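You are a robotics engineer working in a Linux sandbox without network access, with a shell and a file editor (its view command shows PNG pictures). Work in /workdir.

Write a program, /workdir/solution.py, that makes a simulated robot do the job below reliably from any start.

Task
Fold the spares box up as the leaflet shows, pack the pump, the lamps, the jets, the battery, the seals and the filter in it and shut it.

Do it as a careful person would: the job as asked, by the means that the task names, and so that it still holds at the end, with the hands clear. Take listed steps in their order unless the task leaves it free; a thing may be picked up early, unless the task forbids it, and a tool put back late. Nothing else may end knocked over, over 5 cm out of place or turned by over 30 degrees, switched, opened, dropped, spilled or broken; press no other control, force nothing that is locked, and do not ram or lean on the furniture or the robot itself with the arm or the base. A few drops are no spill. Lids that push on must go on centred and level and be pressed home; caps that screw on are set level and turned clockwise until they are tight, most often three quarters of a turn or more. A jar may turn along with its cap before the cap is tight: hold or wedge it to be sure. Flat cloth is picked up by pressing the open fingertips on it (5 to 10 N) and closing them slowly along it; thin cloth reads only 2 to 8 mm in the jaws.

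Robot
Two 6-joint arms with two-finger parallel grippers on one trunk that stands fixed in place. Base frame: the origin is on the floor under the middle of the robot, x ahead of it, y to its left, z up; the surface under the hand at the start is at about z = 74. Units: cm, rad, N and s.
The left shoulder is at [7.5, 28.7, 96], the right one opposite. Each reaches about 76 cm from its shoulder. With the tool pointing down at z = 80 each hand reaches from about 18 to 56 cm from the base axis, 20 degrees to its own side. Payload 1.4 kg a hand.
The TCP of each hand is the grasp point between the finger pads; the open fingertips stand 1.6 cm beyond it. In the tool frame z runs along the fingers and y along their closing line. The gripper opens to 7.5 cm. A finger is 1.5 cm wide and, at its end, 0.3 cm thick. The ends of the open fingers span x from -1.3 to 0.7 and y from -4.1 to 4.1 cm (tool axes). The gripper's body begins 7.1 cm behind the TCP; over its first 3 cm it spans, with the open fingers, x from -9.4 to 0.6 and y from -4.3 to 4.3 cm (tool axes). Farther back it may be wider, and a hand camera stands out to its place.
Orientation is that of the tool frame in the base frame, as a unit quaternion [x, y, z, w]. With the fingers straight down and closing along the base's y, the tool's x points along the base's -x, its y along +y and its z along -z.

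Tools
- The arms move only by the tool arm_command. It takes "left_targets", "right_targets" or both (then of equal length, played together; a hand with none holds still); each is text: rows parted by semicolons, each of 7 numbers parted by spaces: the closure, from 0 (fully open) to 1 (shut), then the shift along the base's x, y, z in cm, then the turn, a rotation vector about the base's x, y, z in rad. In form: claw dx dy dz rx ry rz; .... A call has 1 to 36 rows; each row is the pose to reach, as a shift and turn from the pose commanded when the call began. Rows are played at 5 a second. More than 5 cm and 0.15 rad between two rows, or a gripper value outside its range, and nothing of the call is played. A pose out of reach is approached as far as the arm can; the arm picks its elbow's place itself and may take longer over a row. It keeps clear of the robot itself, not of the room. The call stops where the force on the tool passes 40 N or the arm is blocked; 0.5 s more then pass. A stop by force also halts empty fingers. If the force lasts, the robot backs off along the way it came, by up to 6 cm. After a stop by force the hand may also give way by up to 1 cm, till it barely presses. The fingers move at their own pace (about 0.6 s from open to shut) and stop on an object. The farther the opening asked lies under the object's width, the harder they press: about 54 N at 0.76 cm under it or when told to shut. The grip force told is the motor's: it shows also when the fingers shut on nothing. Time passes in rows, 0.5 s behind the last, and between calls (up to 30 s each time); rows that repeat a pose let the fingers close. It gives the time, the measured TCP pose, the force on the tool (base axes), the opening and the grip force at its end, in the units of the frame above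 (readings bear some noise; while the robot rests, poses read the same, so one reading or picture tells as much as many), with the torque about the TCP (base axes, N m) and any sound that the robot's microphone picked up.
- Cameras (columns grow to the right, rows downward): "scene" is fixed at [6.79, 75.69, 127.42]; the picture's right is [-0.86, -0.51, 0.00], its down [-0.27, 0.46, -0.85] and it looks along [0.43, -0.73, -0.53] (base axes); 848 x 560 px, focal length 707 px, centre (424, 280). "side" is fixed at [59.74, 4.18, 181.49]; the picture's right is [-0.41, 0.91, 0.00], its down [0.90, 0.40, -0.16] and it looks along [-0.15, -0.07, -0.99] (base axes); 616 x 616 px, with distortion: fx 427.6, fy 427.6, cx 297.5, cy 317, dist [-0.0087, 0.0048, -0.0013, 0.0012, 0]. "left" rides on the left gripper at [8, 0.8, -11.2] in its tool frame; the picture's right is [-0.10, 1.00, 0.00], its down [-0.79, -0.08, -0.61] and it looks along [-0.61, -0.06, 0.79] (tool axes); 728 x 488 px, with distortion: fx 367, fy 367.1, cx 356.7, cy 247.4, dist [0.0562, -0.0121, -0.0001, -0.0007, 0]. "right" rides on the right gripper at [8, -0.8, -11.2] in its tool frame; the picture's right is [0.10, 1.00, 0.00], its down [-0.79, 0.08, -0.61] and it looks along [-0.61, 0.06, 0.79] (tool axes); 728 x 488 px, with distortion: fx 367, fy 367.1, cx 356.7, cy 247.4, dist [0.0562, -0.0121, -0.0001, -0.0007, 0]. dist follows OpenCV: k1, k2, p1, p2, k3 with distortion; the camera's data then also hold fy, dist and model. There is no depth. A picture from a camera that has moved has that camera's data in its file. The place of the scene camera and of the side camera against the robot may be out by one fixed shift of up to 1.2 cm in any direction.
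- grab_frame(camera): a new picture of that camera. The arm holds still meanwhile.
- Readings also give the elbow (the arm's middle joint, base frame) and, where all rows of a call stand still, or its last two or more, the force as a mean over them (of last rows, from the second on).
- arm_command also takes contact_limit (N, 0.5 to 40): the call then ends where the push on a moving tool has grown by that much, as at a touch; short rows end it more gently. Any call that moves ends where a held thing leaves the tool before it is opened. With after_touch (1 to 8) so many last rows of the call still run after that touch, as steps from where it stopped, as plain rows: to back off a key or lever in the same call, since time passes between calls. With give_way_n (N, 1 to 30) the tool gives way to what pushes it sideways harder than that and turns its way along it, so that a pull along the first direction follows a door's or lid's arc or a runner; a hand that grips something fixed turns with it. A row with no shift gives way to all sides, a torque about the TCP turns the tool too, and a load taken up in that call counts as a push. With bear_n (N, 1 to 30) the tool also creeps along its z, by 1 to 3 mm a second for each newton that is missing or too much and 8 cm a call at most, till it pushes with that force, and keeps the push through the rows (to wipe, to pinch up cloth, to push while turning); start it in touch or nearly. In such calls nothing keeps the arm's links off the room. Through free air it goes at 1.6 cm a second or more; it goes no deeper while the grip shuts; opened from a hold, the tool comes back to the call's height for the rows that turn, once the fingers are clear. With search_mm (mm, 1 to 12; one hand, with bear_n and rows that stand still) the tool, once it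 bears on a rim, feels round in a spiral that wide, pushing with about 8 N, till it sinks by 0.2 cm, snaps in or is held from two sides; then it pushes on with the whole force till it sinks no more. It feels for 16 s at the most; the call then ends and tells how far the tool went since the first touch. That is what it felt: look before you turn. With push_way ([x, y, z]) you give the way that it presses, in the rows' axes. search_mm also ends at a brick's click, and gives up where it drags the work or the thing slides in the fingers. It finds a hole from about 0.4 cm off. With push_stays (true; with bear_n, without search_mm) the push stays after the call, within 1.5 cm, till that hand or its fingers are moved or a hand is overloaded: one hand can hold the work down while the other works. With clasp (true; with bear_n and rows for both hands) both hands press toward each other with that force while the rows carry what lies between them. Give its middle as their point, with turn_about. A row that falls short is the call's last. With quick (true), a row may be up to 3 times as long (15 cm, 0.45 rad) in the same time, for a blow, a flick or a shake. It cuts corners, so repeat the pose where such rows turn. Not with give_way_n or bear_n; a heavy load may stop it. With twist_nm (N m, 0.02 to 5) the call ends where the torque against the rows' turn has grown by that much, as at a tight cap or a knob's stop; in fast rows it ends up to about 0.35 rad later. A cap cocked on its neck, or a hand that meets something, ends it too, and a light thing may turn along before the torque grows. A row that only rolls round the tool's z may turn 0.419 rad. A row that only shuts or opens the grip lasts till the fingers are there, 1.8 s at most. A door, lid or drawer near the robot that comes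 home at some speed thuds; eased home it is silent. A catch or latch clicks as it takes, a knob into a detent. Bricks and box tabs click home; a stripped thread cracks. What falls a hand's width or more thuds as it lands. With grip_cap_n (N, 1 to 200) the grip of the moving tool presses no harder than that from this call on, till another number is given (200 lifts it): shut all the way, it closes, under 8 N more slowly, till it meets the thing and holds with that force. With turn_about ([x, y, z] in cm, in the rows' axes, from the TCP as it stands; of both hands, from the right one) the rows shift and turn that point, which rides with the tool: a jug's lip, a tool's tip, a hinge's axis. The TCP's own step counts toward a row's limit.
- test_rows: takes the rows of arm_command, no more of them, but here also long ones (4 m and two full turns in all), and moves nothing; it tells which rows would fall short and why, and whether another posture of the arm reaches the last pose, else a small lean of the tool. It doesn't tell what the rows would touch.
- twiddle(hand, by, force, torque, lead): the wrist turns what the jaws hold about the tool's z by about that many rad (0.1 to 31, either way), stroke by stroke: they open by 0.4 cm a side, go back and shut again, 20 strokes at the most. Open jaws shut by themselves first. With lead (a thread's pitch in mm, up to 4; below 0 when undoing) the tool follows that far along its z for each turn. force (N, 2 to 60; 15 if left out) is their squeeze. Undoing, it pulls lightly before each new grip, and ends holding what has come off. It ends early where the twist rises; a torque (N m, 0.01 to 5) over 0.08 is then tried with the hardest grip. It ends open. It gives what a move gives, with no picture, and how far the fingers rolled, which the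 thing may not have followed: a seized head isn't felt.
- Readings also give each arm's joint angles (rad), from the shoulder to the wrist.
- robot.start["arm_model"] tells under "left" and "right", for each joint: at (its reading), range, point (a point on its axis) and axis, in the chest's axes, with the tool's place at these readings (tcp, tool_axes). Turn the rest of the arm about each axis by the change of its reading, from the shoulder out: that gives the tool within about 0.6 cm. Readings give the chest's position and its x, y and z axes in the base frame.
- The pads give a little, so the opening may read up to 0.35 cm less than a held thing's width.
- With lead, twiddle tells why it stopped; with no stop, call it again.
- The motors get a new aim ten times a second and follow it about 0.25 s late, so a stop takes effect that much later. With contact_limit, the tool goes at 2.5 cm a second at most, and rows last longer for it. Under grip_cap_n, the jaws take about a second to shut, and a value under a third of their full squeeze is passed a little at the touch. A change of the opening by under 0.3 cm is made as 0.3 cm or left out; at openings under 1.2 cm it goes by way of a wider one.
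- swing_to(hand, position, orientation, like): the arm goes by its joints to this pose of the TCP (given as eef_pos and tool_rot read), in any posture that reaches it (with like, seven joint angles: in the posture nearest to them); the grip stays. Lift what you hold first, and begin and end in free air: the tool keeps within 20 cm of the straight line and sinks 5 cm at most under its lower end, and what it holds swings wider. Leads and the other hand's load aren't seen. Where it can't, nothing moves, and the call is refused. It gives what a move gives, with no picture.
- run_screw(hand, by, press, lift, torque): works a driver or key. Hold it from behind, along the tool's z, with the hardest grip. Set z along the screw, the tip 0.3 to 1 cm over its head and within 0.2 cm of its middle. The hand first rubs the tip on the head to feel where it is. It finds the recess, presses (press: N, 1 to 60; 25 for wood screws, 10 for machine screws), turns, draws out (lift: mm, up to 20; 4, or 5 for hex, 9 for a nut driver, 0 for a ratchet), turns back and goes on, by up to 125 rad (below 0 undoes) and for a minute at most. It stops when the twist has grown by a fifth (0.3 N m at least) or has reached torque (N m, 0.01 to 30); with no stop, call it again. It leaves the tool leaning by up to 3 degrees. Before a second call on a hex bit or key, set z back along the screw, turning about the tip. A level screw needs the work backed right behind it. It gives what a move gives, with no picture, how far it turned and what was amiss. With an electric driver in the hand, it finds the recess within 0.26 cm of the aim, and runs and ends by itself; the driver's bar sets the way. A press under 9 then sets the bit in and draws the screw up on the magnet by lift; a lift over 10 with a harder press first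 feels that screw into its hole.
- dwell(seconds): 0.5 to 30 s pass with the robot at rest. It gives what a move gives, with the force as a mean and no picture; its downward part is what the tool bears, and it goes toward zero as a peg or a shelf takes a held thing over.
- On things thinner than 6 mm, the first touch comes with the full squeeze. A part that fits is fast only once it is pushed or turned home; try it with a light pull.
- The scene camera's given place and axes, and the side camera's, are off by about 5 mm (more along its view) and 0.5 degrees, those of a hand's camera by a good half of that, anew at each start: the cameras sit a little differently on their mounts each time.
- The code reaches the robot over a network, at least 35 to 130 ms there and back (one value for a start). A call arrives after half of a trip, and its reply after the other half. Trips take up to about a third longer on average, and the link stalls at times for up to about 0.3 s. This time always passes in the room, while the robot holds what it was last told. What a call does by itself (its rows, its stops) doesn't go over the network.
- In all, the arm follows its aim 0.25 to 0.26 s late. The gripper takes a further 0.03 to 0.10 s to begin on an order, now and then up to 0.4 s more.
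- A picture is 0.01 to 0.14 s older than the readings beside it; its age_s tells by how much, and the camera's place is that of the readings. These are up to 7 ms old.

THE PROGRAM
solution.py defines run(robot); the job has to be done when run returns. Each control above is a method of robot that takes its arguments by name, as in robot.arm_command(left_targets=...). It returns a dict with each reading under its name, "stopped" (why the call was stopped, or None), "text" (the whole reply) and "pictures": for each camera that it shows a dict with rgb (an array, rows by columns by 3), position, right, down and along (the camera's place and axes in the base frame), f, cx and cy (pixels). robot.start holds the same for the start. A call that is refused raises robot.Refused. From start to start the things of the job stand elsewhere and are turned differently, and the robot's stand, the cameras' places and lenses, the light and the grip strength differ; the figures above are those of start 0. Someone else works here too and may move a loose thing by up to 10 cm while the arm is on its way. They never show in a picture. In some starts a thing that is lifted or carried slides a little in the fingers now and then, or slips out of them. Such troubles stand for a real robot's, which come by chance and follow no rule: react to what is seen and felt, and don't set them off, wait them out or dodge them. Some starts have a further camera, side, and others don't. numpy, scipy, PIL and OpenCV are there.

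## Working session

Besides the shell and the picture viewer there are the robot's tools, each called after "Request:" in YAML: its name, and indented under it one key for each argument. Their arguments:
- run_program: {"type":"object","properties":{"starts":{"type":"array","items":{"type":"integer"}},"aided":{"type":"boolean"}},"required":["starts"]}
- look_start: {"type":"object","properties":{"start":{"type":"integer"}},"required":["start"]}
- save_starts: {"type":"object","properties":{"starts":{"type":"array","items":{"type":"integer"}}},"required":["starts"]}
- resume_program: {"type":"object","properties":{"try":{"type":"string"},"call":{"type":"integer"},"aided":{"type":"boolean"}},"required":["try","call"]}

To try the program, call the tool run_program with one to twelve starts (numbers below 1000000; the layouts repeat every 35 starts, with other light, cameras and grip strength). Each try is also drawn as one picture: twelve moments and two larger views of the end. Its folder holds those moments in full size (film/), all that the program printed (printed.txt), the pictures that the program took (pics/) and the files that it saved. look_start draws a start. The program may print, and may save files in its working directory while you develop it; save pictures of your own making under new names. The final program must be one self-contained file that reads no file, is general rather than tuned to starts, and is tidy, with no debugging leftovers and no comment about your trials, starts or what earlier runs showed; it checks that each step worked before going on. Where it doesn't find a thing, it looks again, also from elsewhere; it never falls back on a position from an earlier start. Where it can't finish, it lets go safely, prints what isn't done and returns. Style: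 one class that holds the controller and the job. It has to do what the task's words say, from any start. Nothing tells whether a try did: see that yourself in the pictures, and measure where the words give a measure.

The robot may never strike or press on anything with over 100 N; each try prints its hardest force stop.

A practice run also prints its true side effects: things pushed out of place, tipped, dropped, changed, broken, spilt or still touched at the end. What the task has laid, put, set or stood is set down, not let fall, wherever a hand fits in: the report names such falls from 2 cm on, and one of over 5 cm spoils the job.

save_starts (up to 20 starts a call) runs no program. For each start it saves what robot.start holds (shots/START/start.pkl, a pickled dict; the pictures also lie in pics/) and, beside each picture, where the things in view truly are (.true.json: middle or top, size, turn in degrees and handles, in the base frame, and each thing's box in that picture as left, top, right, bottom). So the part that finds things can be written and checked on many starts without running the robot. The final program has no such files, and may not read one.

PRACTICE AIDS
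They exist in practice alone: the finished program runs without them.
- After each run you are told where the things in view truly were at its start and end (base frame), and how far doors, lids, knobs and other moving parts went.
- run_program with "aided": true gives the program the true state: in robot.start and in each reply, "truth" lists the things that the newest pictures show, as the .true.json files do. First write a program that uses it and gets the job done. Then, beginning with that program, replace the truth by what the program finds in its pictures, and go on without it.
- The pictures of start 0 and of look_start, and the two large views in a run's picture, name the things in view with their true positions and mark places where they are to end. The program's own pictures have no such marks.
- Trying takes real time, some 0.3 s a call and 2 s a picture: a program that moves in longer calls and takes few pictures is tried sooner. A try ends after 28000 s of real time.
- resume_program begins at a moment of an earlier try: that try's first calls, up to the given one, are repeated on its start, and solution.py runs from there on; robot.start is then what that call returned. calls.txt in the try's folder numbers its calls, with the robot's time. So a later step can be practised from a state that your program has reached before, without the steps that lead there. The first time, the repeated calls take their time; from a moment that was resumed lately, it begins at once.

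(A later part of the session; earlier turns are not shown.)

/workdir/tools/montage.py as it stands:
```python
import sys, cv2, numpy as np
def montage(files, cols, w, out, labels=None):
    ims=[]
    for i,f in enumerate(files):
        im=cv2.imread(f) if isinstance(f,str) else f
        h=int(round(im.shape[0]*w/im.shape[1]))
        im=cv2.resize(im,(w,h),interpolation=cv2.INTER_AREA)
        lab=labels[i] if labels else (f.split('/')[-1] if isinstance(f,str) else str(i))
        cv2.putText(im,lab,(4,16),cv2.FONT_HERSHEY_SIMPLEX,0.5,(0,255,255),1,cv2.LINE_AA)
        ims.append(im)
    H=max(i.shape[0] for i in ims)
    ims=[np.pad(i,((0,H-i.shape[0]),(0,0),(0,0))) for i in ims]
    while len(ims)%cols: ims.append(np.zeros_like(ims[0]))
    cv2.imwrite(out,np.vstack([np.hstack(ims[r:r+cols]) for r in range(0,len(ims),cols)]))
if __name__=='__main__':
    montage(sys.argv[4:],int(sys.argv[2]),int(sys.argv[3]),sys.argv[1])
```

Request:
run_program:
  starts: [0]
  aided: true

```text
start 0: the program ran to its end; ended at 7 s after 17 calls; force stops 0; side effects: none; picture: runs/003_start0/film.png
truly, at the start (base frame, cm): spares box middle [48.6, -3.1, 74.1], turned 12.0 degrees; pump middle [38.9, 40.3, 75.0], turned -166.0 degrees; spares box inside top [48.6, -2.9, 74.3], turned 12.0 degrees; lamps middle [66.6, 22.5, 74.8], turned -5.0 degrees; jets middle [44.0, 34.9, 74.9], turned -174.0 degrees; battery middle [47.0, -28.8, 75.0], turned 62.0 degrees; seals middle [31.8, -30.3, 74.8], turned -78.0 degrees; filter middle [57.1, -44.1, 75.0], turned -160.0 degrees; spares box left front ear middle [38.4, -16.3, 74.1], turned to -0.0 degrees (shut 90.0, open 0.0); spares box left side middle [36.1, -5.8, 74.1], turned to 0.0 degrees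 (shut 90.0, open 0.0); spares box front wall middle [50.9, -13.6, 74.1], turned to -0.0 degrees (shut 90.0, open 0.0); spares box wall top middle [51.6, -16.6, 74.1], turned to -0.0 degrees (shut 90.0, open 0.0); spares box inner wall middle [52.2, -19.4, 74.1], turned to -0.0 degrees (shut 90.0, open 0.0); spares box left back ear middle [33.8, 4.7, 74.1], turned to 0.0 degrees (shut 90.0, open 0.0); spares box left lid wing middle [32.5, 15.4, 74.1], turned to 0.0 degrees (shut 90.0, open 0.0); spares box back wall middle [46.3, 7.5, 74.1], turned to -0.0 degrees (shut 90.0, open 0.0)
truly, at the end (base frame, cm): spares box middle [48.6, -3.1, 74.1], turned 12.0 degrees; pump middle [38.9, 40.3, 75.0], turned -166.0 degrees; spares box inside top [48.6, -2.9, 74.3], turned 12.0 degrees; lamps middle [66.6, 22.5, 74.8], turned -5.0 degrees; jets middle [44.0, 34.9, 74.9], turned -174.0 degrees; battery middle [47.0, -28.8, 75.0], turned 62.0 degrees; seals middle [31.8, -30.3, 74.8], turned -78.0 degrees; filter middle [57.1, -44.1, 75.0], turned -160.0 degrees; spares box right front ear middle [63.4, -10.8, 74.1], turned to -0.0 degrees (shut 90.0, open 0.0); leaflet middle [79.3, -12.1, 87.3], turned -84.0 degrees; spares box right side middle [61.1, -0.3, 74.1], turned to 0.0 degrees (shut 90.0, open 0.0); spares box front wall middle [50.9, -13.6, 74.1], turned to -0.0 degrees (shut 90.0, open 0.0); spares box wall top middle [51.6, -16.6, 74.1], turned to -0.0 degrees (shut 90.0, open 0.0); spares box inner wall middle [52.2, -19.4, 74.1], turned to -0.0 degrees (shut 90.0, open 0.0); spares box left back ear middle [33.8, 4.7, 74.1], turned to 0.0 degrees (shut 90.0, open 0.0); spares box left lid wing middle [32.5, 15.4, 74.1], turned to 0.0 degrees (shut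 90.0, open 0.0)
truly, parts that move: spares box left front ear turns from 90 (shut) to 0 (open) degrees: -0 at the start, -0 to -0 on the way, -0 at the end; spares box left side turns from 90 (shut) to 0 (open) degrees: 0 at the start, 0 to 0 on the way, 0 at the end; spares box front wall turns from 90 (shut) to 0 (open) degrees: -0 at the start, -0 to -0 on the way, -0 at the end; spares box wall top turns from 90 (shut) to 0 (open) degrees: -0 at the start, -0 to -0 on the way, -0 at the end; spares box inner wall turns from 90 (shut) to 0 (open) degrees: -0 at the start, -0 to -0 on the way, -0 at the end; spares box left back ear turns from 90 (shut) to 0 (open) degrees: 0 at the start, 0 to 0 on the way, 0 at the end; spares box left lid wing turns from 90 (shut) to 0 (open) degrees: 0 at the start, 0 to 0 on the way, 0 at the end; spares box back wall turns from 90 (shut) to 0 (open) degrees: -0 at the start, -0 to -0 on the way, -0 at the end
 7.5
right_grip_force: 0.0
right_joint angles: [0.565, 0.953, 0.0, 0.73, 0.935, 1.885, 0.483]
right_elbow: [25.8, -17.39, 111.28]
chest position: [-0.01, -0.0, 96.0]
chest axes: [[1.0, 0.0, 0.0], [0.0, 1.0, 0.0], [0.0, 0.0, 1.0]]
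t: 3.7
left_eef_pos: [26.0, 8.58, 101.48]
left_tool_rot: [0.0, 1.0, -0.001, 0.003]
left_contact_force: [-0.9, -0.4, -0.2]
left_moment: [-0.01, -0.01, -0.02]
left_width: 7.5
left_grip_force: 0.2
left_joint angles: [0.721, 0.206, 0.0, 1.457, 1.473, 1.573, 0.721]
left_elbow: [11.6, 25.12, 121.81]
right_eef_pos: [56.1, -10.08, 91.85]
right_tool_rot: [0.003, 0.955, -0.004, 0.298]
right_contact_force: [2.6, 1.0, 0.6]
right_moment: [-0.01, -0.02, -0.03]
right_width: 7.5
right_grip_force: 0.1
right_joint angles: [0.426, 0.723, 0.0, 1.147, 0.712, 1.815, 0.36]
right_elbow: [23.7, -21.99, 115.79]
chest position: [-0.01, -0.0, 96.0]
chest axes: [[1.0, 0.0, 0.0], [0.0, 1.0, 0.0], [0.0, 0.0, 1.0]]
refused it found no way there; nothing moved
refused it found no way there; nothing moved
t: 5.1
left_eef_pos: [26.01, 8.59, 101.48]
left_tool_rot: [0.0, 1.0, -0.001, 0.003]
left_contact_force: [-0.6, 0.1, -0.2]
left_moment: [0.0, 0.02, 0.01]
left_width: 7.5
left_grip_force: 0.1
left_joint angles: [0.721, 0.206, 0.0, 1.457, 1.471, 1.573, 0.721]
left_elbow: [11.6, 25.12, 121.81]
right_eef_pos: [57.91, -9.95, 87.3]
right_tool_rot: [0.002, 0.953, -0.001, 0.303]
right_contact_force: [-2.8, -1.0, 0.2]
right_moment: [-0.02, 0.01, -0.06]
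right_width: 7.5
right_grip_force: 0.2
right_joint angles: [0.414, 0.819, 0.0, 1.169, 0.581, 1.808, 0.346]
right_elbow: [25.51, -21.5, 113.99]
chest position: [-0.01, -0.0, 96.0]
chest axes: [[1.0, 0.0, 0.0], [0.0, 1.0, 0.0], [0.0, 0.0, 1.0]]
refused it found no way there; nothing moved
t: 6.6
left_eef_pos: [26.0, 8.59, 101.48]
left_tool_rot: [0.0, 1.0, -0.001, 0.003]
left_contact_force: [0.3, 0.0, 0.3]
left_moment: [-0.02, -0.02, -0.03]
left_width: 7.5
left_grip_force: 0.0
left_joint angles: [0.721, 0.206, 0.0, 1.457, 1.471, 1.573, 0.721]
left_elbow: [11.6, 25.12, 121.81]
right_eef_pos: [59.99, -9.97, 96.5]
right_tool_rot: [0.002, 0.952, 0.0, 0.306]
right_contact_force: [0.0, 0.1, 0.0]
right_moment: [0.0, -0.03, -0.02]
right_width: 7.5
right_grip_force: 0.1
right_joint angles: [0.398, 0.976, 0.0, 0.515, 1.066, 1.799, 0.332]
right_elbow: [28.01, -20.81, 110.8]
chest position: [-0.01, -0.0, 96.0]
chest axes: [[1.0, 0.0, 0.0], [0.0, 1.0, 0.0], [0.0, 0.0, 1.0]]
dict_keys(['stopped', 'text', 'taken', 'truth', 'pictures'])
taken
```

```bash
cd /workdir; ls -R runs/003_start0; cat runs/003_start0/calls.txt; head -60 runs/003_start0/printed.txt
```

```text
runs/003_start0:
calls.txt
film
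film.png
pics
printed.txt
solution.py

runs/003_start0/film:
00_0s.png
01_0s.png
02_0s.png
03_5s.png
04_5s.png
05_5s.png
06_5s.png
07_5s.png
08_5s.png
09_7s.png
10_7s.png
11_7s.png

runs/003_start0/pics:
000_left.json
000_left.png
000_right.json
000_right.png
000_scene.json
000_scene.png
000_side.json
000_side.png
003_right.json
003_right.png
005_right.json
005_right.png
007_right.json
007_right.png
009_right.json
009_right.png
011_right.json
011_right.png
014_right.json
014_right.png
016_right.json
016_right.png
018_right.json
018_right.png
1 1.5 s swing_to
2 1.6 s grab_frame
3 2.5 s swing_to
4 2.6 s grab_frame
5 3.7 s swing_to
6 3.8 s grab_frame
7 4.0 s grab_frame
8 4.2 s grab_frame
9 5.1 s swing_to
10 5.2 s grab_frame
11 5.4 s grab_frame
12 6.6 s swing_to
13 6.7 s grab_frame
refused it found no way there; nothing moved
t: 1.5
left_eef_pos: [26.01, 8.6, 101.48]
left_tool_rot: [0.0, 1.0, -0.001, 0.003]
left_contact_force: [0.1, 0.0, -0.5]
left_moment: [-0.04, -0.01, 0.01]
left_width: 7.5
left_grip_force: 0.0
left_joint angles: [0.721, 0.206, 0.0, 1.457, 1.471, 1.573, 0.721]
left_elbow: [11.6, 25.12, 121.81]
right_eef_pos: [51.85, -1.91, 99.19]
right_tool_rot: [-0.002, 0.954, 0.001, 0.299]
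right_contact_force: [-1.3, -2.1, -0.1]
right_moment: [-0.03, 0.02, 0.04]
right_width: 7.5
right_grip_force: 0.0
right_joint angles: [0.611, 0.81, 0.0, 0.696, 1.117, 1.901, 0.518]
right_elbow: [23.29, -17.9, 114.21]
chest position: [-0.01, -0.0, 96.0]
chest axes: [[1.0, 0.0, 0.0], [0.0, 1.0, 0.0], [0.0, 0.0, 1.0]]
t: 2.5
left_eef_pos: [26.03, 8.62, 101.48]
left_tool_rot: [-0.001, 1.0, -0.001, 0.003]
left_contact_force: [-0.5, 0.5, -0.6]
left_moment: [0.01, -0.03, 0.0]
left_width: 7.5
left_grip_force: 0.1
left_joint angles: [0.719, 0.206, 0.0, 1.457, 1.473, 1.573, 0.721]
left_elbow: [11.6, 25.12, 121.81]
right_eef_pos: [55.94, -2.11, 91.95]
right_tool_rot: [0.002, 0.955, -0.003, 0.297]
right_contact_force: [1.0, 1.2, 0.6]
right_moment: [-0.03, 0.04, -0.03]
right_width: 7.5
right_grip_force: 0.0
right_joint angles: [0.565, 0.953, 0.0, 0.73, 0.935, 1.885, 0.483]
right_elbow: [25.8, -17.39, 111.28]
chest position: [-0.01, -0.0, 96.0]
chest axes: [[1.0, 0.0, 0.0], [0.0, 1.0, 0.0], [0.0, 0.0, 1.0]]
t: 3.7
left_eef_pos: [26.0, 8.58, 101.48]
left_tool_rot: [0.0, 1.0, -0.001, 0.003]
left_contact_force: [-0.9, -0.4, -0.2]
left_moment: [-0.01, -0.01, -0.02]
left_width: 7.5
left_grip_force: 0.2
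left_joint angles: [0.721, 0.206, 0.0, 1.457, 1.473, 1.573, 0.721]
left_elbow: [11.6, 25.12, 121.81]
right_eef_pos: [56.1, -10.08, 91.85]
right_tool_rot: [0.003, 0.955, -0.004, 0.298]
right_contact_force: [2.6, 1.0, 0.6]
right_moment: [-0.01, -0.02, -0.03]
right_width: 7.5
right_grip_force: 0.1
right_joint angles: [0.426, 0.723, 0.0, 1.147, 0.712, 1.815, 0.36]
right_elbow: [23.7, -21.99, 115.79]
chest position: [-0.01, -0.0, 96.0]
chest axes: [[1.0, 0.0, 0.0], [0.0, 1.0, 0.0], [0.0, 0.0, 1.0]]
refused it found no way there; nothing moved
refused it found no way there; nothing moved
```

View /workdir/runs/003_start0/film.png

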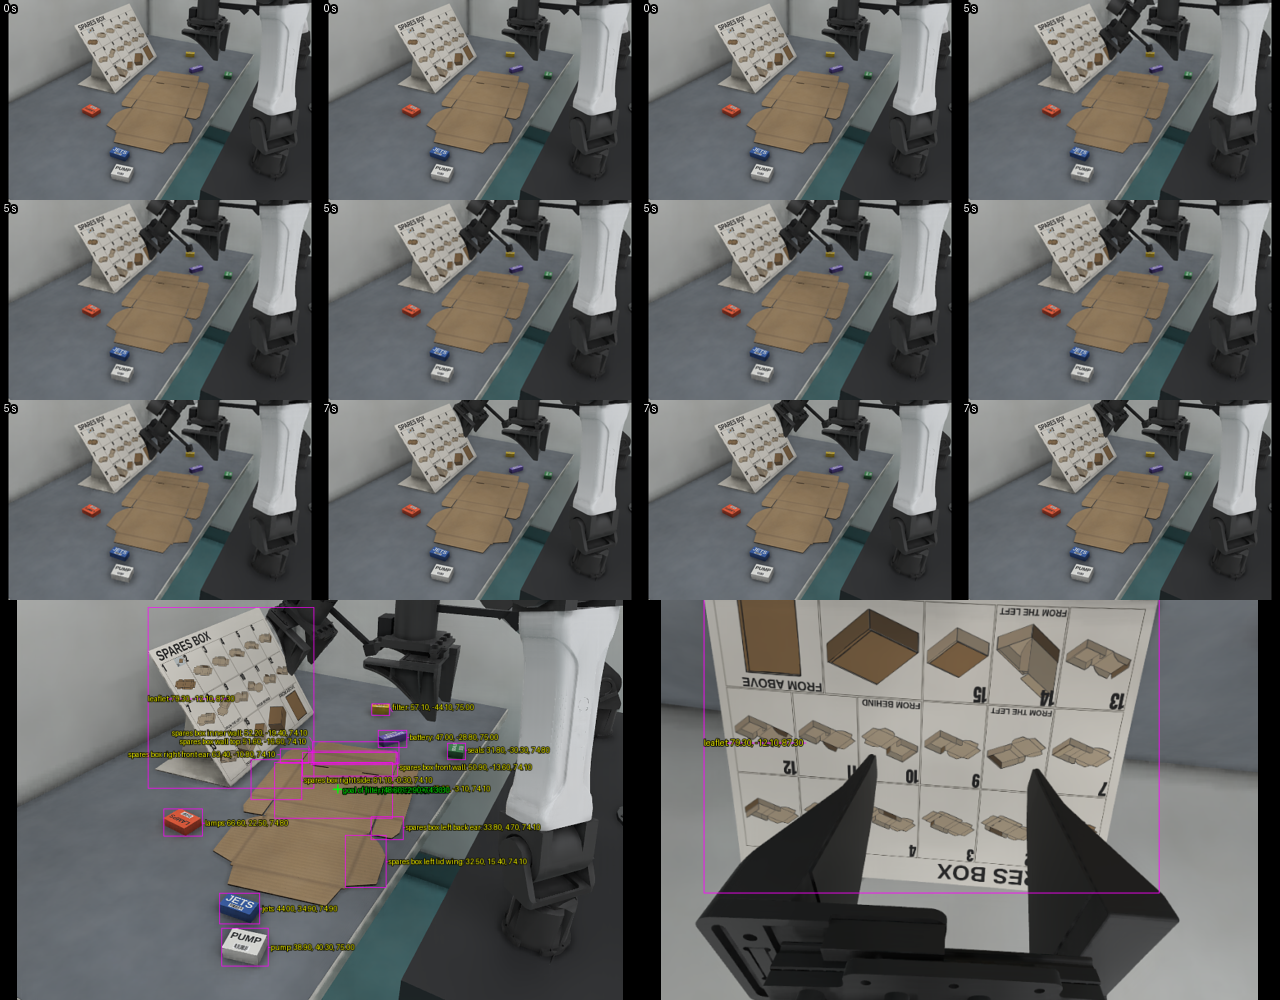

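```bash
cd /workdir; cat > solution.py <<'EOF'
import numpy as np, pickle
from scipy.spatial.transform import Rotation as Rot
def run(robot):
    def go(hand,p,R):
        try:
            r=robot.swing_to(hand=hand,position=[float(x) for x in p],orientation=[float(x) for x in Rot.from_matrix(R).as_quat()])
            print(r[hand+'_eef_pos'],r['stopped'])
            return True
        except robot.Refused as e:
            print('refused',p,e)
    D=np.diag([-1.,1,-1])
    def Ry(a): return Rot.from_euler('y',a,degrees=True).as_matrix()
    def Rz(a): return Rot.from_euler('z',a,degrees=True).as_matrix()
    go('right',[40,-20,100],Ry(-35)@D)
    r=robot.grab_frame(camera='right')
    print(r['truth'])
    L=[t for t in r['truth'] if t['name']=='leaflet'][0]
    c=np.array(L['centre']);yaw=L['yaw']+90
    Z=Rz(yaw)
    n=Z@np.array([-np.cos(0.52),0,np.sin(0.52)]);up=Z@np.array([np.sin(0.52),0,np.cos(0.52)]);rt=Z@np.array([0,-1,0.])
    for v in [6,-1.5,-9]:
        for u in [-13,0,13]:
            R=Z@Ry(-44)@D
            cam=c+u*rt+v*up+n*17
            p=cam-R@np.array([8,-0.8,-11.2])
            if go('right',p,R): r=robot.grab_frame(camera='right')
EOF
```

```text
(no output)
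```

Request:
run_program:
  starts: [16]
  aided: true

```text
start 16: the program crashed; ended at 2 s after 2 calls; force stops 0; side effects: none; picture: runs/004_start16/film.png
truly, at the start (base frame, cm): spares box middle [33.6, -18.3, 74.1], turned -17.0 degrees; pump middle [45.3, 26.5, 75.0], turned 17.0 degrees; spares box inside top [33.6, -18.2, 74.3], turned -17.0 degrees; lamps middle [31.6, 33.5, 74.8], turned -118.0 degrees; jets middle [40.2, 37.7, 74.9], turned 167.0 degrees; battery middle [36.6, -54.6, 75.0], turned 119.0 degrees; seals middle [27.1, -48.7, 74.8], turned -176.0 degrees; filter middle [58.1, -25.8, 75.0], turned -165.0 degrees; spares box inner wall middle [28.5, -34.3, 74.1], turned to -0.0 degrees (shut 90.0, open 0.0); spares box wall top middle [29.4, -31.5, 74.1], turned to -0.0 degrees (shut 90.0, open 0.0); spares box front wall middle [30.3, -28.7, 74.1], turned to -0.0 degrees (shut 90.0, open 0.0); spares box right front ear middle [42.5, -32.4, 74.1], turned to -0.0 degrees (shut 90.0, open 0.0); spares box lid flap middle [42.8, 11.2, 74.1], turned to 0.0 degrees (shut 90.0, open 0.0); spares box left front ear middle [18.1, -24.8, 74.1], turned to -0.0 degrees (shut 90.0, open 0.0); spares box left lid wing middle [28.8, 5.6, 74.1], turned to 0.0 degrees (shut 90.0, open 0.0)
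truly, at the end (base frame, cm): spares box middle [33.6, -18.3, 74.1], turned -17.0 degrees; pump middle [45.3, 26.5, 75.0], turned 17.0 degrees; spares box inside top [33.6, -18.2, 74.3], turned -17.0 degrees; lamps middle [31.6, 33.5, 74.8], turned -118.0 degrees; jets middle [40.2, 37.7, 74.9], turned 167.0 degrees; battery middle [36.6, -54.6, 75.0], turned 119.0 degrees; seals middle [27.1, -48.7, 74.8], turned -176.0 degrees; filter middle [58.1, -25.8, 75.0], turned -165.0 degrees; spares box right side middle [45.8, -22.2, 74.1], turned to 0.0 degrees (shut 90.0, open 0.0); spares box right back ear middle [49.0, -11.9, 74.1], turned to 0.0 degrees (shut 90.0, open 0.0); spares box back wall middle [36.8, -8.0, 74.1], turned to -0.0 degrees (shut 90.0, open 0.0); spares box right front ear middle [42.5, -32.4, 74.1], turned to -0.0 degrees (shut 90.0, open 0.0); spares box front wall middle [30.3, -28.7, 74.1], turned to -0.0 degrees (shut 90.0, open 0.0); spares box wall top middle [29.4, -31.5, 74.1], turned to -0.0 degrees (shut 90.0, open 0.0); spares box inner wall middle [28.5, -34.3, 74.1], turned to -0.0 degrees (shut 90.0, open 0.0); spares box left side middle [21.3, -14.5, 74.1], turned to 0.0 degrees (shut 90.0, open 0.0)
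truly, parts that move: spares box inner wall turns from 90 (shut) to 0 (open) degrees: -0 at the start, -0 to -0 on the way, -0 at the end; spares box wall top turns from 90 (shut) to 0 (open) degrees: -0 at the start, -0 to -0 on the way, -0 at the end; spares box front wall turns from 90 (shut) to 0 (open) degrees: -0 at the start, -0 to -0 on the way, -0 at the end; spares box right front ear turns from 90 (shut) to 0 (open) degrees: -0 at the start, -0 to -0 on the way, -0 at the end; spares box lid flap turns from 90 (shut) to 0 (open) degrees: 0 at the start, 0 to 0 on the way, 0 at the end; spares box left front ear turns from 90 (shut) to 0 (open) degrees: -0 at the start, -0 to -0 on the way, -0 at the end; spares box left lid wing turns from 90 (shut) to 0 (open) degrees: 0 at the start, 0 to 0 on the way, 0 at the end; spares box right side turns from 90 (shut) to 0 (open) degrees: 0 at the start, 0 to 0 on the way, 0 at the end
}, {'name': 'jets', 'centre': [40.2, 37.7, 74.9], 'size': [5.2, 2.6, 1.8], 'yaw': 167.0, 'tilt': 0, 'foot_top_z': [74.0, 75.8]}, {'name': 'battery', 'centre': [36.6, -54.6, 75.0], 'size': [7.0, 2.2, 2.0], 'yaw': 119.0, 'tilt': 0, 'foot_top_z': [74.0, 76.0]}, {'name': 'seals', 'centre': [27.1, -48.7, 74.8], 'size': [4.4, 3.4, 1.7], 'yaw': -176.0, 'tilt': 0, 'foot_top_z': [74.0, 75.7]}, {'name': 'filter', 'centre': [58.1, -25.8, 75.0], 'size': [4.6, 2.4, 2.1], 'yaw': -165.0, 'tilt': 0, 'foot_top_z': [74.0, 76.1]}, {'name': 'spares box right side', 'centre': [45.8, -22.2, 74.1], 'moves': 'turns', 'axis': [-0.3, -0.95, 0.0], 'pivot': [43.2, -21.4, 74.1], 'now': 0.0, 'shut_open': [90.0, 0.0]}, {'name': 'spares box right back ear', 'centre': [49.0, -11.9, 74.1], 'handles': [[49.3, -9.6, 74.1]], 'moves': 'turns', 'axis': [0.95, -0.3, 0.0], 'pivot':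 [48.2, -14.7, 74.1], 'now': 0.0, 'shut_open': [90.0, 0.0]}, {'name': 'spares box back wall', 'centre': [36.8, -8.0, 74.1], 'moves': 'turns', 'axis': [0.95, -0.3, 0.0], 'pivot': [36.0, -10.6, 74.1], 'now': -0.0, 'shut_open': [90.0, 0.0]}, {'name': 'spares box right front ear', 'centre': [42.5, -32.4, 74.1], 'handles': [[41.5, -34.5, 74.1]], 'moves': 'turns', 'axis': [-0.95, 0.3, 0.0], 'pivot': [43.5, -29.7, 74.1], 'now': -0.0, 'shut_open': [90.0, 0.0]}, {'name': 'spares box front wall', 'centre': [30.3, -28.7, 74.1], 'moves': 'turns', 'axis': [-0.95, 0.3, 0.0], 'pivot': [31.1, -26.1, 74.1], 'now': -0.0, 'shut_open': [90.0, 0.0]}, {'name': 'spares box wall top', 'centre': [29.4, -31.5, 74.1], 'moves': 'turns', 'axis': [-0.95, 0.3, 0.0], 'pivot': [29.5, -31.2, 74.1], 'now': -0.0, 'shut_open': [90.0, 0.0]}, {'name': 'spares box inner wall', 'centre': [28.5, -34.3, 74.1], 'handles': [[28.0, -36.1, 74.1]], 'moves': 'turns', 'axis': [-0.95, 0.3, 0.0], 'pivot': [29.3, -31.8, 74.1], 'now': -0.0, 'shut_open': [90.0, 0.0]}, {'name': 'spares box left side', 'centre': [21.3, -14.5, 74.1], 'moves': 'turns', 'axis': [0.3, 0.95, 0.0], 'pivot': [23.9, -15.3, 74.1], 'now': 0.0, 'shut_open': [90.0, 0.0]}]
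Traceback (most recent call last):
  File "solution.py", line 17, in run
    L=[t for t in r['truth'] if t['name']=='leaflet'][0]
      ~~~~~~~~~~~~~~~~~~~~~~~~~~~~~~~~~~~~~~~~~~~~~~~^^^
IndexError: list index out of range
```

```bash
cd /workdir; sed -i "s/    L=\[t for t in r\['truth'\].*/    L={'centre':[79.3,-12.1,87.3],'yaw':-84}/; s/    print(r\['truth'\])/    robot.arm_command(left_targets='0 0 5 0 0 0 0;0 0 10 0 0 0 0;0 0 15 0 0 0 0;0 0 20 0 0 0 0;0 0 25 0 0 0 0')/; s/n\*17/n*18/" solution.py; cat solution.py | tail -15
```

```text
    def Ry(a): return Rot.from_euler('y',a,degrees=True).as_matrix()
    def Rz(a): return Rot.from_euler('z',a,degrees=True).as_matrix()
    go('right',[40,-20,100],Ry(-35)@D)
    r=robot.grab_frame(camera='right')
    robot.arm_command(left_targets='0 0 5 0 0 0 0;0 0 10 0 0 0 0;0 0 15 0 0 0 0;0 0 20 0 0 0 0;0 0 25 0 0 0 0')
    L={'centre':[79.3,-12.1,87.3],'yaw':-84}
    c=np.array(L['centre']);yaw=L['yaw']+90
    Z=Rz(yaw)
    n=Z@np.array([-np.cos(0.52),0,np.sin(0.52)]);up=Z@np.array([np.sin(0.52),0,np.cos(0.52)]);rt=Z@np.array([0,-1,0.])
    for v in [6,-1.5,-9]:
        for u in [-13,0,13]:
            R=Z@Ry(-44)@D
            cam=c+u*rt+v*up+n*18
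            p=cam-R@np.array([8,-0.8,-11.2])
            if go('right',p,R): r=robot.grab_frame(camera='right')
```

Request:
run_program:
  starts: [0]
  aided: true

```text
start 0: the program ran to its end; ended at 4 s after 12 calls; force stops 0; side effects: none; picture: runs/005_start0/film.png
truly, at the start (base frame, cm): spares box middle [48.6, -3.1, 74.1], turned 12.0 degrees; pump middle [38.9, 40.3, 75.0], turned -166.0 degrees; spares box inside top [48.6, -2.9, 74.3], turned 12.0 degrees; lamps middle [66.6, 22.5, 74.8], turned -5.0 degrees; jets middle [44.0, 34.9, 74.9], turned -174.0 degrees; battery middle [47.0, -28.8, 75.0], turned 62.0 degrees; seals middle [31.8, -30.3, 74.8], turned -78.0 degrees; filter middle [57.1, -44.1, 75.0], turned -160.0 degrees; spares box left front ear middle [38.4, -16.3, 74.1], turned to -0.0 degrees (shut 90.0, open 0.0); spares box left side middle [36.1, -5.8, 74.1], turned to 0.0 degrees (shut 90.0, open 0.0); spares box front wall middle [50.9, -13.6, 74.1], turned to -0.0 degrees (shut 90.0, open 0.0); spares box wall top middle [51.6, -16.6, 74.1], turned to -0.0 degrees (shut 90.0, open 0.0); spares box inner wall middle [52.2, -19.4, 74.1], turned to -0.0 degrees (shut 90.0, open 0.0); spares box left back ear middle [33.8, 4.7, 74.1], turned to 0.0 degrees (shut 90.0, open 0.0); spares box left lid wing middle [32.5, 15.4, 74.1], turned to 0.0 degrees (shut 90.0, open 0.0); spares box back wall middle [46.3, 7.5, 74.1], turned to -0.0 degrees (shut 90.0, open 0.0)
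truly, at the end (base frame, cm): spares box middle [48.6, -3.1, 74.1], turned 12.0 degrees; pump middle [38.9, 40.3, 75.0], turned -166.0 degrees; spares box inside top [48.6, -2.9, 74.3], turned 12.0 degrees; lamps middle [66.6, 22.5, 74.8], turned -5.0 degrees; jets middle [44.0, 34.9, 74.9], turned -174.0 degrees; battery middle [47.0, -28.8, 75.0], turned 62.0 degrees; seals middle [31.8, -30.3, 74.8], turned -78.0 degrees; filter middle [57.1, -44.1, 75.0], turned -160.0 degrees; spares box left front ear middle [38.4, -16.3, 74.1], turned to -0.0 degrees (shut 90.0, open 0.0); spares box wall top middle [51.6, -16.6, 74.1], turned to -0.0 degrees (shut 90.0, open 0.0); spares box inner wall middle [52.2, -19.4, 74.1], turned to -0.0 degrees (shut 90.0, open 0.0); spares box front wall middle [50.9, -13.6, 74.1], turned to -0.0 degrees (shut 90.0, open 0.0); spares box left side middle [36.1, -5.8, 74.1], turned to 0.0 degrees (shut 90.0, open 0.0); spares box lid flap middle [41.9, 27.2, 74.1], turned to 0.0 degrees (shut 90.0, open 0.0); spares box left lid wing middle [32.5, 15.4, 74.1], turned to 0.0 degrees (shut 90.0, open 0.0); spares box left back ear middle [33.8, 4.7, 74.1], turned to 0.0 degrees (shut 90.0, open 0.0)
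truly, parts that move: spares box left front ear turns from 90 (shut) to 0 (open) degrees: -0 at the start, -0 to -0 on the way, -0 at the end; spares box left side turns from 90 (shut) to 0 (open) degrees: 0 at the start, 0 to 0 on the way, 0 at the end; spares box front wall turns from 90 (shut) to 0 (open) degrees: -0 at the start, -0 to -0 on the way, -0 at the end; spares box wall top turns from 90 (shut) to 0 (open) degrees: -0 at the start, -0 to -0 on the way, -0 at the end; spares box inner wall turns from 90 (shut) to 0 (open) degrees: -0 at the start, -0 to -0 on the way, -0 at the end; spares box left back ear turns from 90 (shut) to 0 (open) degrees: 0 at the start, 0 to 0 on the way, 0 at the end; spares box left lid wing turns from 90 (shut) to 0 (open) degrees: 0 at the start, 0 to 0 on the way, 0 at the end; spares box back wall turns from 90 (shut) to 0 (open) degrees: -0 at the start, -0 to -0 on the way, -0 at the end
[40.09, -19.75, 100.14] None
refused [78.7480297   1.71799984 98.95141876] it found no way there; nothing moved
refused [ 80.10689973 -11.2107848   98.95141876] it found no way there; nothing moved
refused [ 81.46576975 -24.13956944  98.95141876] it found no way there; nothing moved
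refused [75.04184338  1.32846396 92.44277491] it found no way there; nothing moved
refused [ 76.4007134  -11.60032068  92.44277491] it found no way there; nothing moved
refused [ 77.75958343 -24.52910532  92.44277491] it found no way there; nothing moved
refused [71.33565706  0.93892808 85.93413106] it found no way there; nothing moved
refused [ 72.69452708 -11.98985656  85.93413106] it found no way there; nothing moved
refused [ 74.0533971  -24.9186412   85.93413106] it found no way there; nothing moved
```

```bash
cd /workdir; cat > tools/cam.py <<'EOF'
import numpy as np, cv2, json, pickle, glob
def proj(c,P):
    P=np.asarray(P,float)-np.asarray(c['position'])
    x=P@np.asarray(c['right']);y=P@np.asarray(c['down']);z=P@np.asarray(c['along'])
    z=np.where(z>1e-3,z,1e-3)
    x=x/z;y=y/z
    d=c.get('dist')
    if d is not None:
        k1,k2,p1,p2,k3=d
        r2=np.minimum(x*x+y*y,3.0);g=1+k1*r2+k2*r2*r2+k3*r2**3
        x,y=x*g+2*p1*x*y+p2*(r2+2*x*x),y*g+p1*(r2+2*y*y)+2*p2*x*y
    return np.stack([c['f']*x+c['cx'],c.get('fy',c['f'])*y+c['cy']],-1)
def ray(c,uv):
    uv=np.asarray(uv,float).reshape(-1,1,2)
    K=np.array([[c['f'],0,c['cx']],[0,c.get('fy',c['f']),c['cy']],[0,0,1]])
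    n=cv2.undistortPoints(uv,K,np.array(c.get('dist',np.zeros(5)),float)).reshape(-1,2)
    return n[:,:1]*np.asarray(c['right'])+n[:,1:]*np.asarray(c['down'])+np.asarray(c['along'])
def onz(c,uv,z):
    d=ray(c,uv);p=np.asarray(c['position'])
    return p+d*((z-p[2])/d[:,2:])
def load(f):
    c=json.load(open(f[:-4]+'.json'));c['rgb']=cv2.imread(f)[:,:,::-1].copy();return c
def truth(i):
    T={}
    for f in glob.glob(f'shots/{i}/pics/*.true.json'):
        for t in json.load(open(f))['things']: T[t['name']]=t
    return T
def start(i): return pickle.load(open(f'shots/{i}/start.pkl','rb'))
def rect(c,o,ex,ey,xr,yr,s):
    X,Y=np.meshgrid(np.arange(xr[0],xr[1],1/s),np.arange(yr[0],yr[1],1/s))
    P=np.asarray(o)+X[...,None]*np.asarray(ex)+Y[...,None]*np.asarray(ey)
    uv=proj(c,P).astype(np.float32)
    return cv2.remap(c['rgb'],uv[...,0],uv[...,1],cv2.INTER_CUBIC)
EOF
python3 -c "
import sys; sys.path.insert(0,'tools')
from cam import *
np.set_printoptions(precision=2,suppress=True)
# part geometry in box frame
G={}
for i in range(40):
    T=truth(i);b=T['spares box'];a=np.radians(b['yaw']);R=np.array([[np.cos(a),-np.sin(a),0],[np.sin(a),np.cos(a),0],[0,0,1]])
    for n,t in T.items():
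        if n=='leaflet': print(i,t)
        if 'pivot' in t:
            G.setdefault(n,[]).append(np.r_[R.T@(np.array(t['centre'])-b['centre']),R.T@(np.array(t['pivot'])-b['centre']),R.T@t['axis'],R.T@(np.array(t.get('handles',[b['centre']])[0])-b['centre']),t['shut_open']])
for n,v in G.items(): print(n.ljust(30),len(v),np.mean(v,0))
"
```

```text
spares box left front ear      27 [-12.79 -10.76   0.   -12.87  -7.82   0.    -1.     0.     0.   -11.75
 -13.02   0.    90.     0.  ]
spares box left side           28 [-12.81   0.     0.   -10.15   0.     0.     0.     1.     0.     0.
   0.     0.    90.     0.  ]
spares box front wall          24 [  0.01 -10.84   0.     0.01  -8.17   0.    -1.     0.     0.     0.
   0.     0.    90.     0.  ]
spares box wall top            24 [  0.01 -13.82   0.     0.01 -13.47   0.    -1.     0.     0.     0.
   0.     0.    90.     0.  ]
spares box inner wall          22 [  0.   -16.77   0.     0.   -14.15   0.    -1.     0.     0.    -0.
 -18.58   0.    90.     0.  ]
spares box left back ear       26 [-12.81  10.75   0.   -12.89   7.81   0.     1.     0.     0.   -11.76
  13.     0.    90.     0.  ]
spares box left lid wing       28 [-11.77  21.44   0.    -9.74  21.12   0.    -0.     1.     0.   -13.43
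  22.7    0.    90.     0.  ]
spares box back wall           29 [-0.   10.83  0.   -0.    8.15  0.    1.   -0.    0.    0.    0.    0.
 90.    0.  ]
spares box lid                 20 [-0.02 21.12  0.   -0.03 13.46  0.    1.    0.    0.    0.    0.    0.
 90.    0.  ]
spares box lid flap            25 [-0.01 30.98  0.   -0.02 28.76  0.    1.    0.    0.   -0.02 32.46  0.
 90.    0.  ]
spares box right lid wing      15 [11.72 21.48  0.    9.69 21.14  0.    0.   -1.    0.   13.39 22.72  0.
 90.    0.  ]
spares box right back ear      9 [12.79 10.77  0.   12.87  7.84  0.    1.    0.    0.   12.35 13.03  0.
 90.    0.  ]
spares box right front ear     15 [ 12.79 -10.77   0.    12.87  -7.83   0.    -1.     0.     0.    12.37
 -13.03   0.    90.     0.  ]
spares box right side          9 [12.84  0.01  0.   10.13  0.02  0.   -0.   -1.    0.    0.    0.    0.
 90.    0.  ]
```

```bash
cd /workdir; python3 -c "
import sys; sys.path.insert(0,'tools')
from cam import *
from montage import *
ims=[]
for i,cn in [(8,'side'),(16,'side')]:
    T=truth(i);b=T['spares box'];a=np.radians(b['yaw']);ex=np.array([np.cos(a),np.sin(a),0]);ey=np.array([-np.sin(a),np.cos(a),0])
    c=start(i)['pictures'][cn]
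    im=rect(c,[*b['centre'][:2],74.3],ey,ex,(-24,38),(-19,19),22)[:,:,::-1].copy()
    for x in range(-20,38,5):
        cv2.putText(im,str(x),(int((x+24)*22),15),0,0.4,(0,255,255))
    ims.append(im)
cv2.imwrite('tmp/a.png',np.vstack(ims))
s=start(16)['pictures']
cv2.imwrite('tmp/b.png',cv2.resize(s['side']['rgb'][:,:,::-1],None,fx=2,fy=2))
"
```

```text
(no output)
```

View /workdir/tmp/a.png

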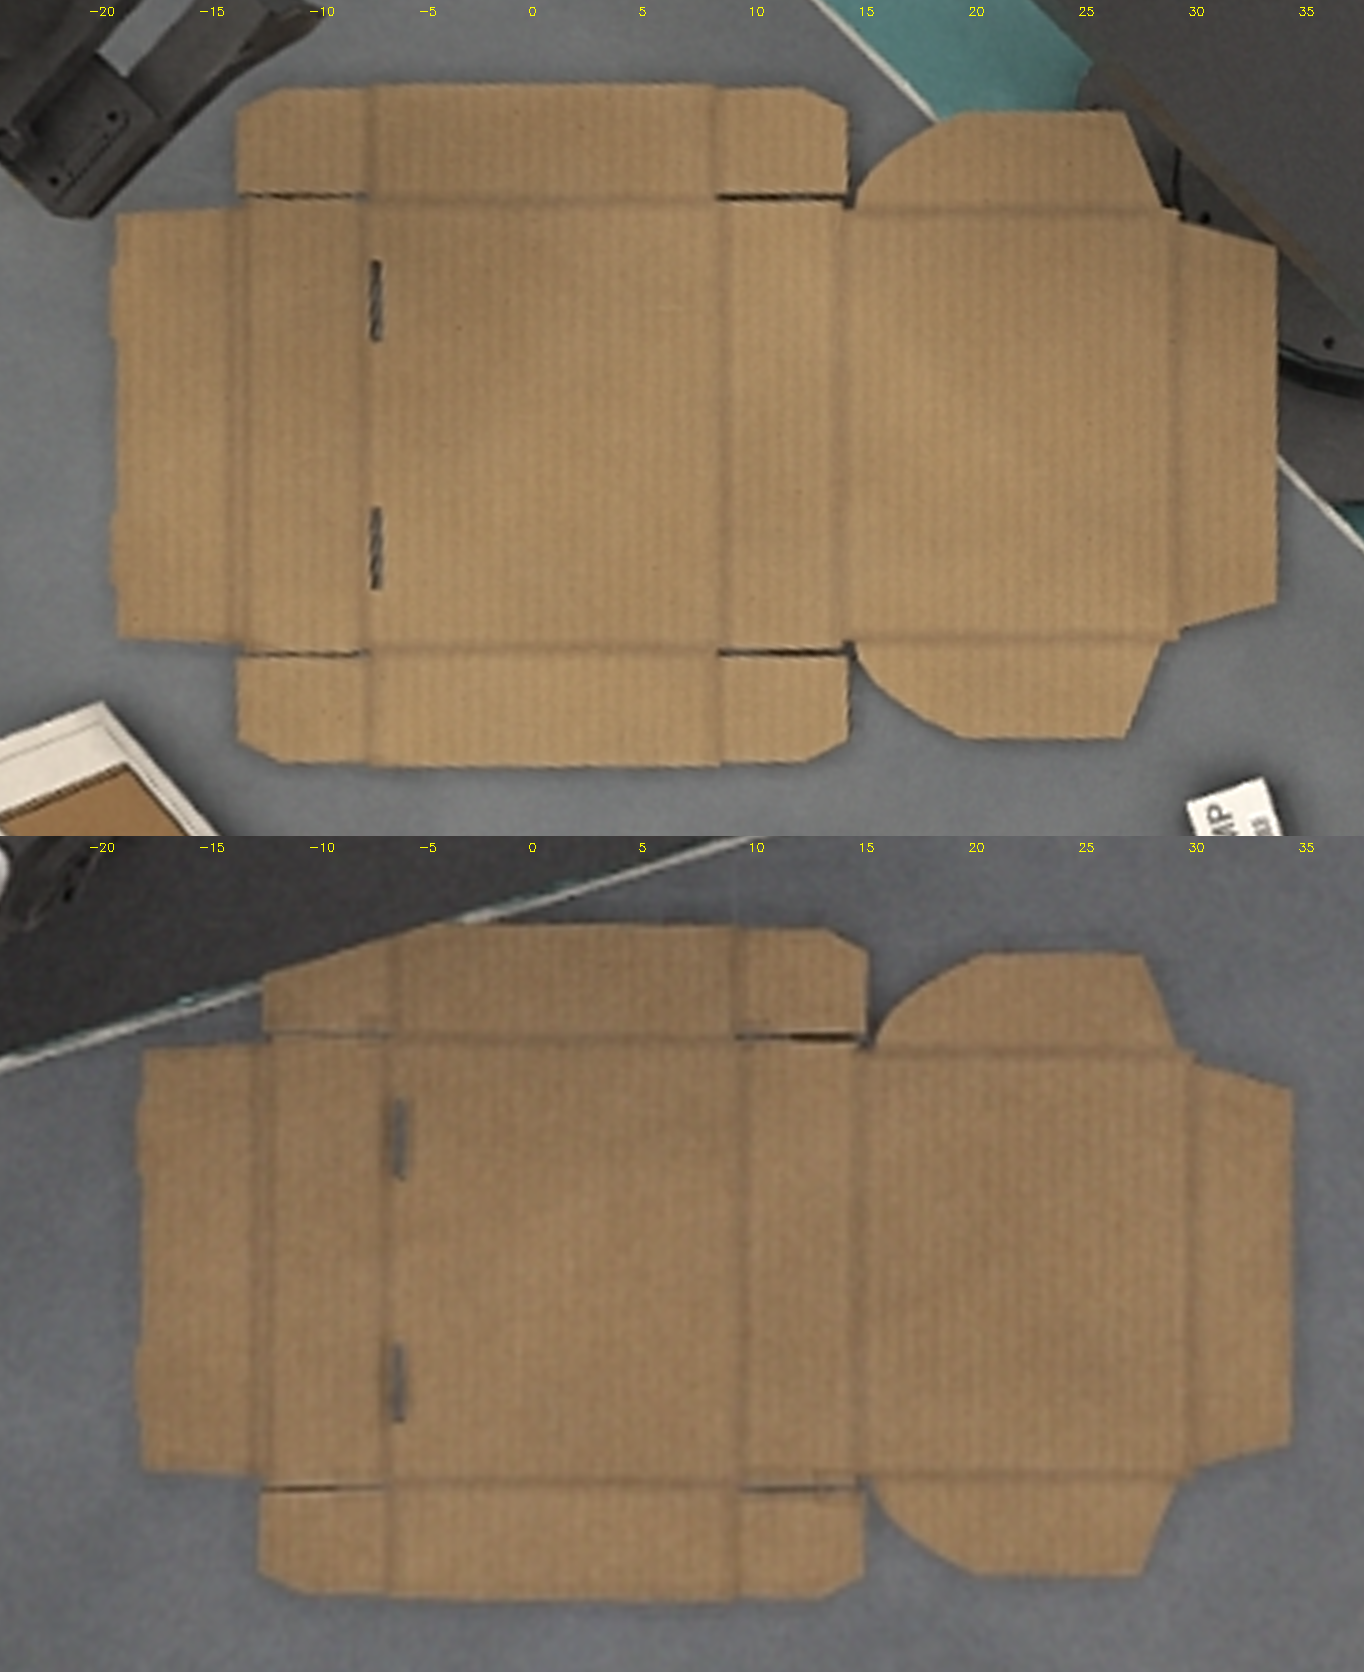

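View /workdir/tmp/b.png

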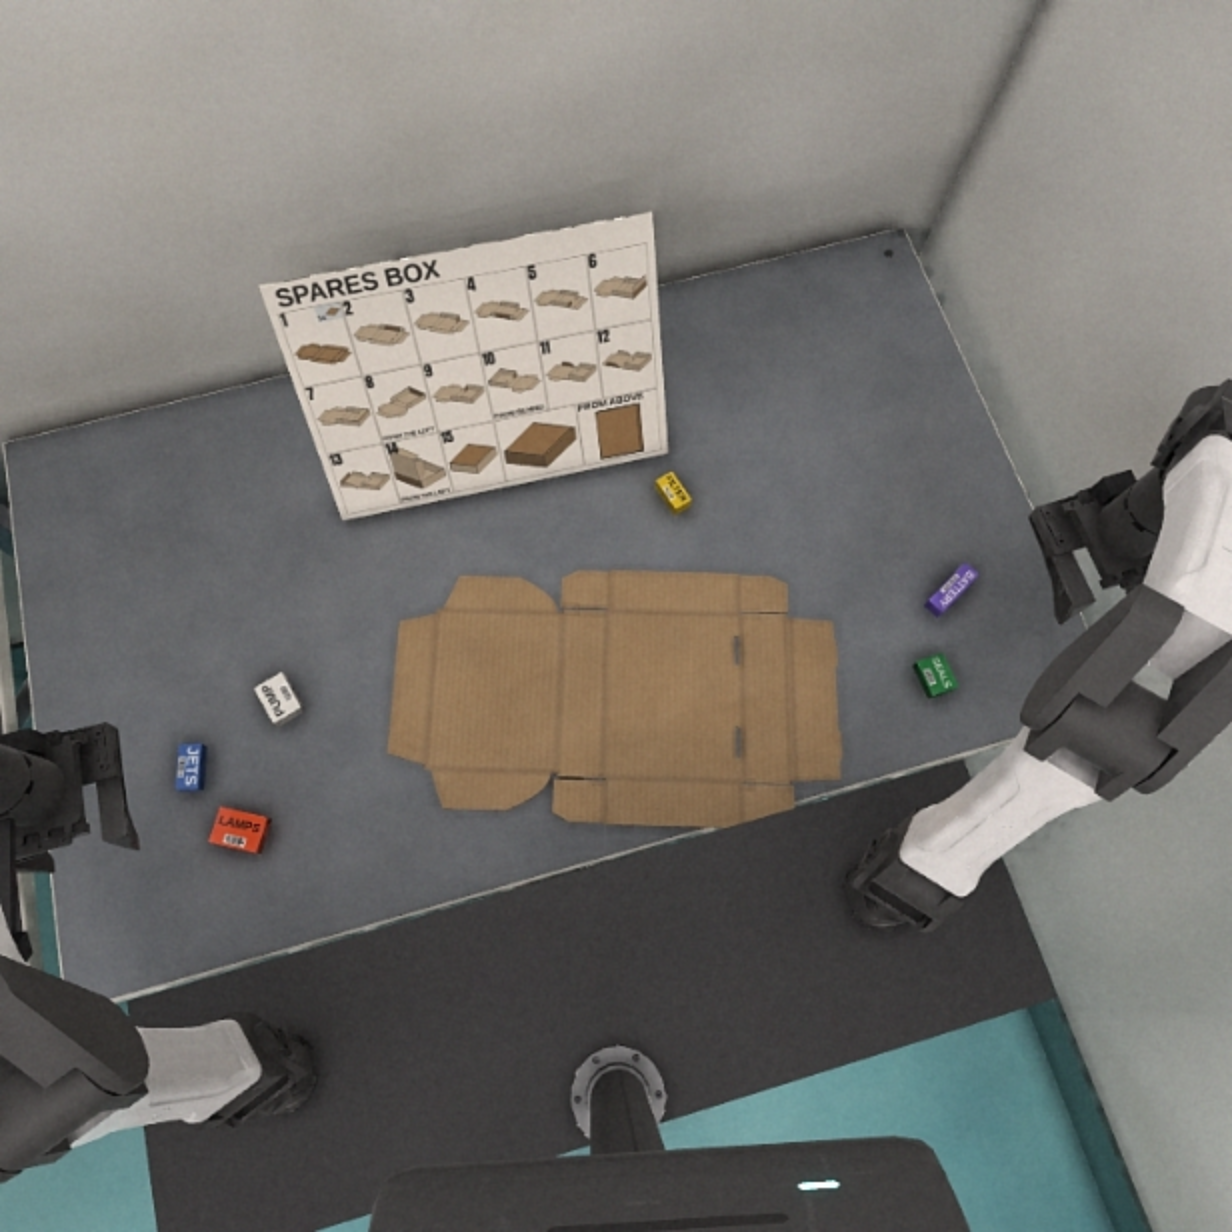

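```bash
cd /workdir; python3 -c "
import sys; sys.path.insert(0,'tools')
from cam import *
c=start(16)['pictures']['side']
print(onz(c,[[343/2,519/2],[667/2,453/2]],74.2))
for z in [98,100,102]: 
    p=onz(c,[[261/2,285/2],[652/2,212/2]],z);print(p,np.linalg.norm(p[0]-p[1]))
"

```

```text
[[ 66.86673296  16.22491162  74.2       ]
 [ 64.68359418 -25.3899638   74.2       ]]
[[ 83.6721826   15.67791953  98.        ]
 [ 81.39942656 -26.97178789  98.        ]] 42.710220820487194
[[ 81.97277587  15.29109072 100.        ]
 [ 79.75327714 -26.35920938 100.        ]] 41.70939549370367
[[ 80.27336913  14.90426191 102.        ]
 [ 78.10712772 -25.74663087 102.        ]] 40.70857016692013
```

```bash
cd /workdir; cat > solution.py <<'EOF'
import numpy as np, pickle
from scipy.spatial.transform import Rotation as Rot
def run(robot):
    def go(hand,p,R):
        try:
            r=robot.swing_to(hand=hand,position=[float(x) for x in p],orientation=[float(x) for x in Rot.from_matrix(R).as_quat()])
            print(r[hand+'_eef_pos'],r['stopped'])
            return True
        except robot.Refused as e:
            print('refused',p,e)
    D=np.diag([-1.,1,-1])
    def Ry(a): return Rot.from_euler('y',a,degrees=True).as_matrix()
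    def Rz(a): return Rot.from_euler('z',a,degrees=True).as_matrix()
    go('right',[40,-30,100],Ry(-35)@D)
    c=np.array([73.3,-5.1,87.2]);yaw=-3
    Z=Rz(yaw)
    n=Z@np.array([-np.cos(0.52),0,np.sin(0.52)]);up=Z@np.array([np.sin(0.52),0,np.cos(0.52)]);rt=Z@np.array([0,-1,0.])
    for hand,us in [('right',[14,7,0]),('left',[-14,-7])]:
      for v in [6,-2,-9]:
        for u in us:
            for d in [16,17,18,20,22,25]:
                R=Z@Ry(-50)@D
                cam=c+u*rt+v*up+n*d
                p=cam-R@np.array([8,-0.8,-11.2])
                if go(hand,p,R):
                    r=robot.grab_frame(camera=hand);break
      go('right',[40,-35,100],Ry(-35)@D)
EOF
```

```text
(no output)
```

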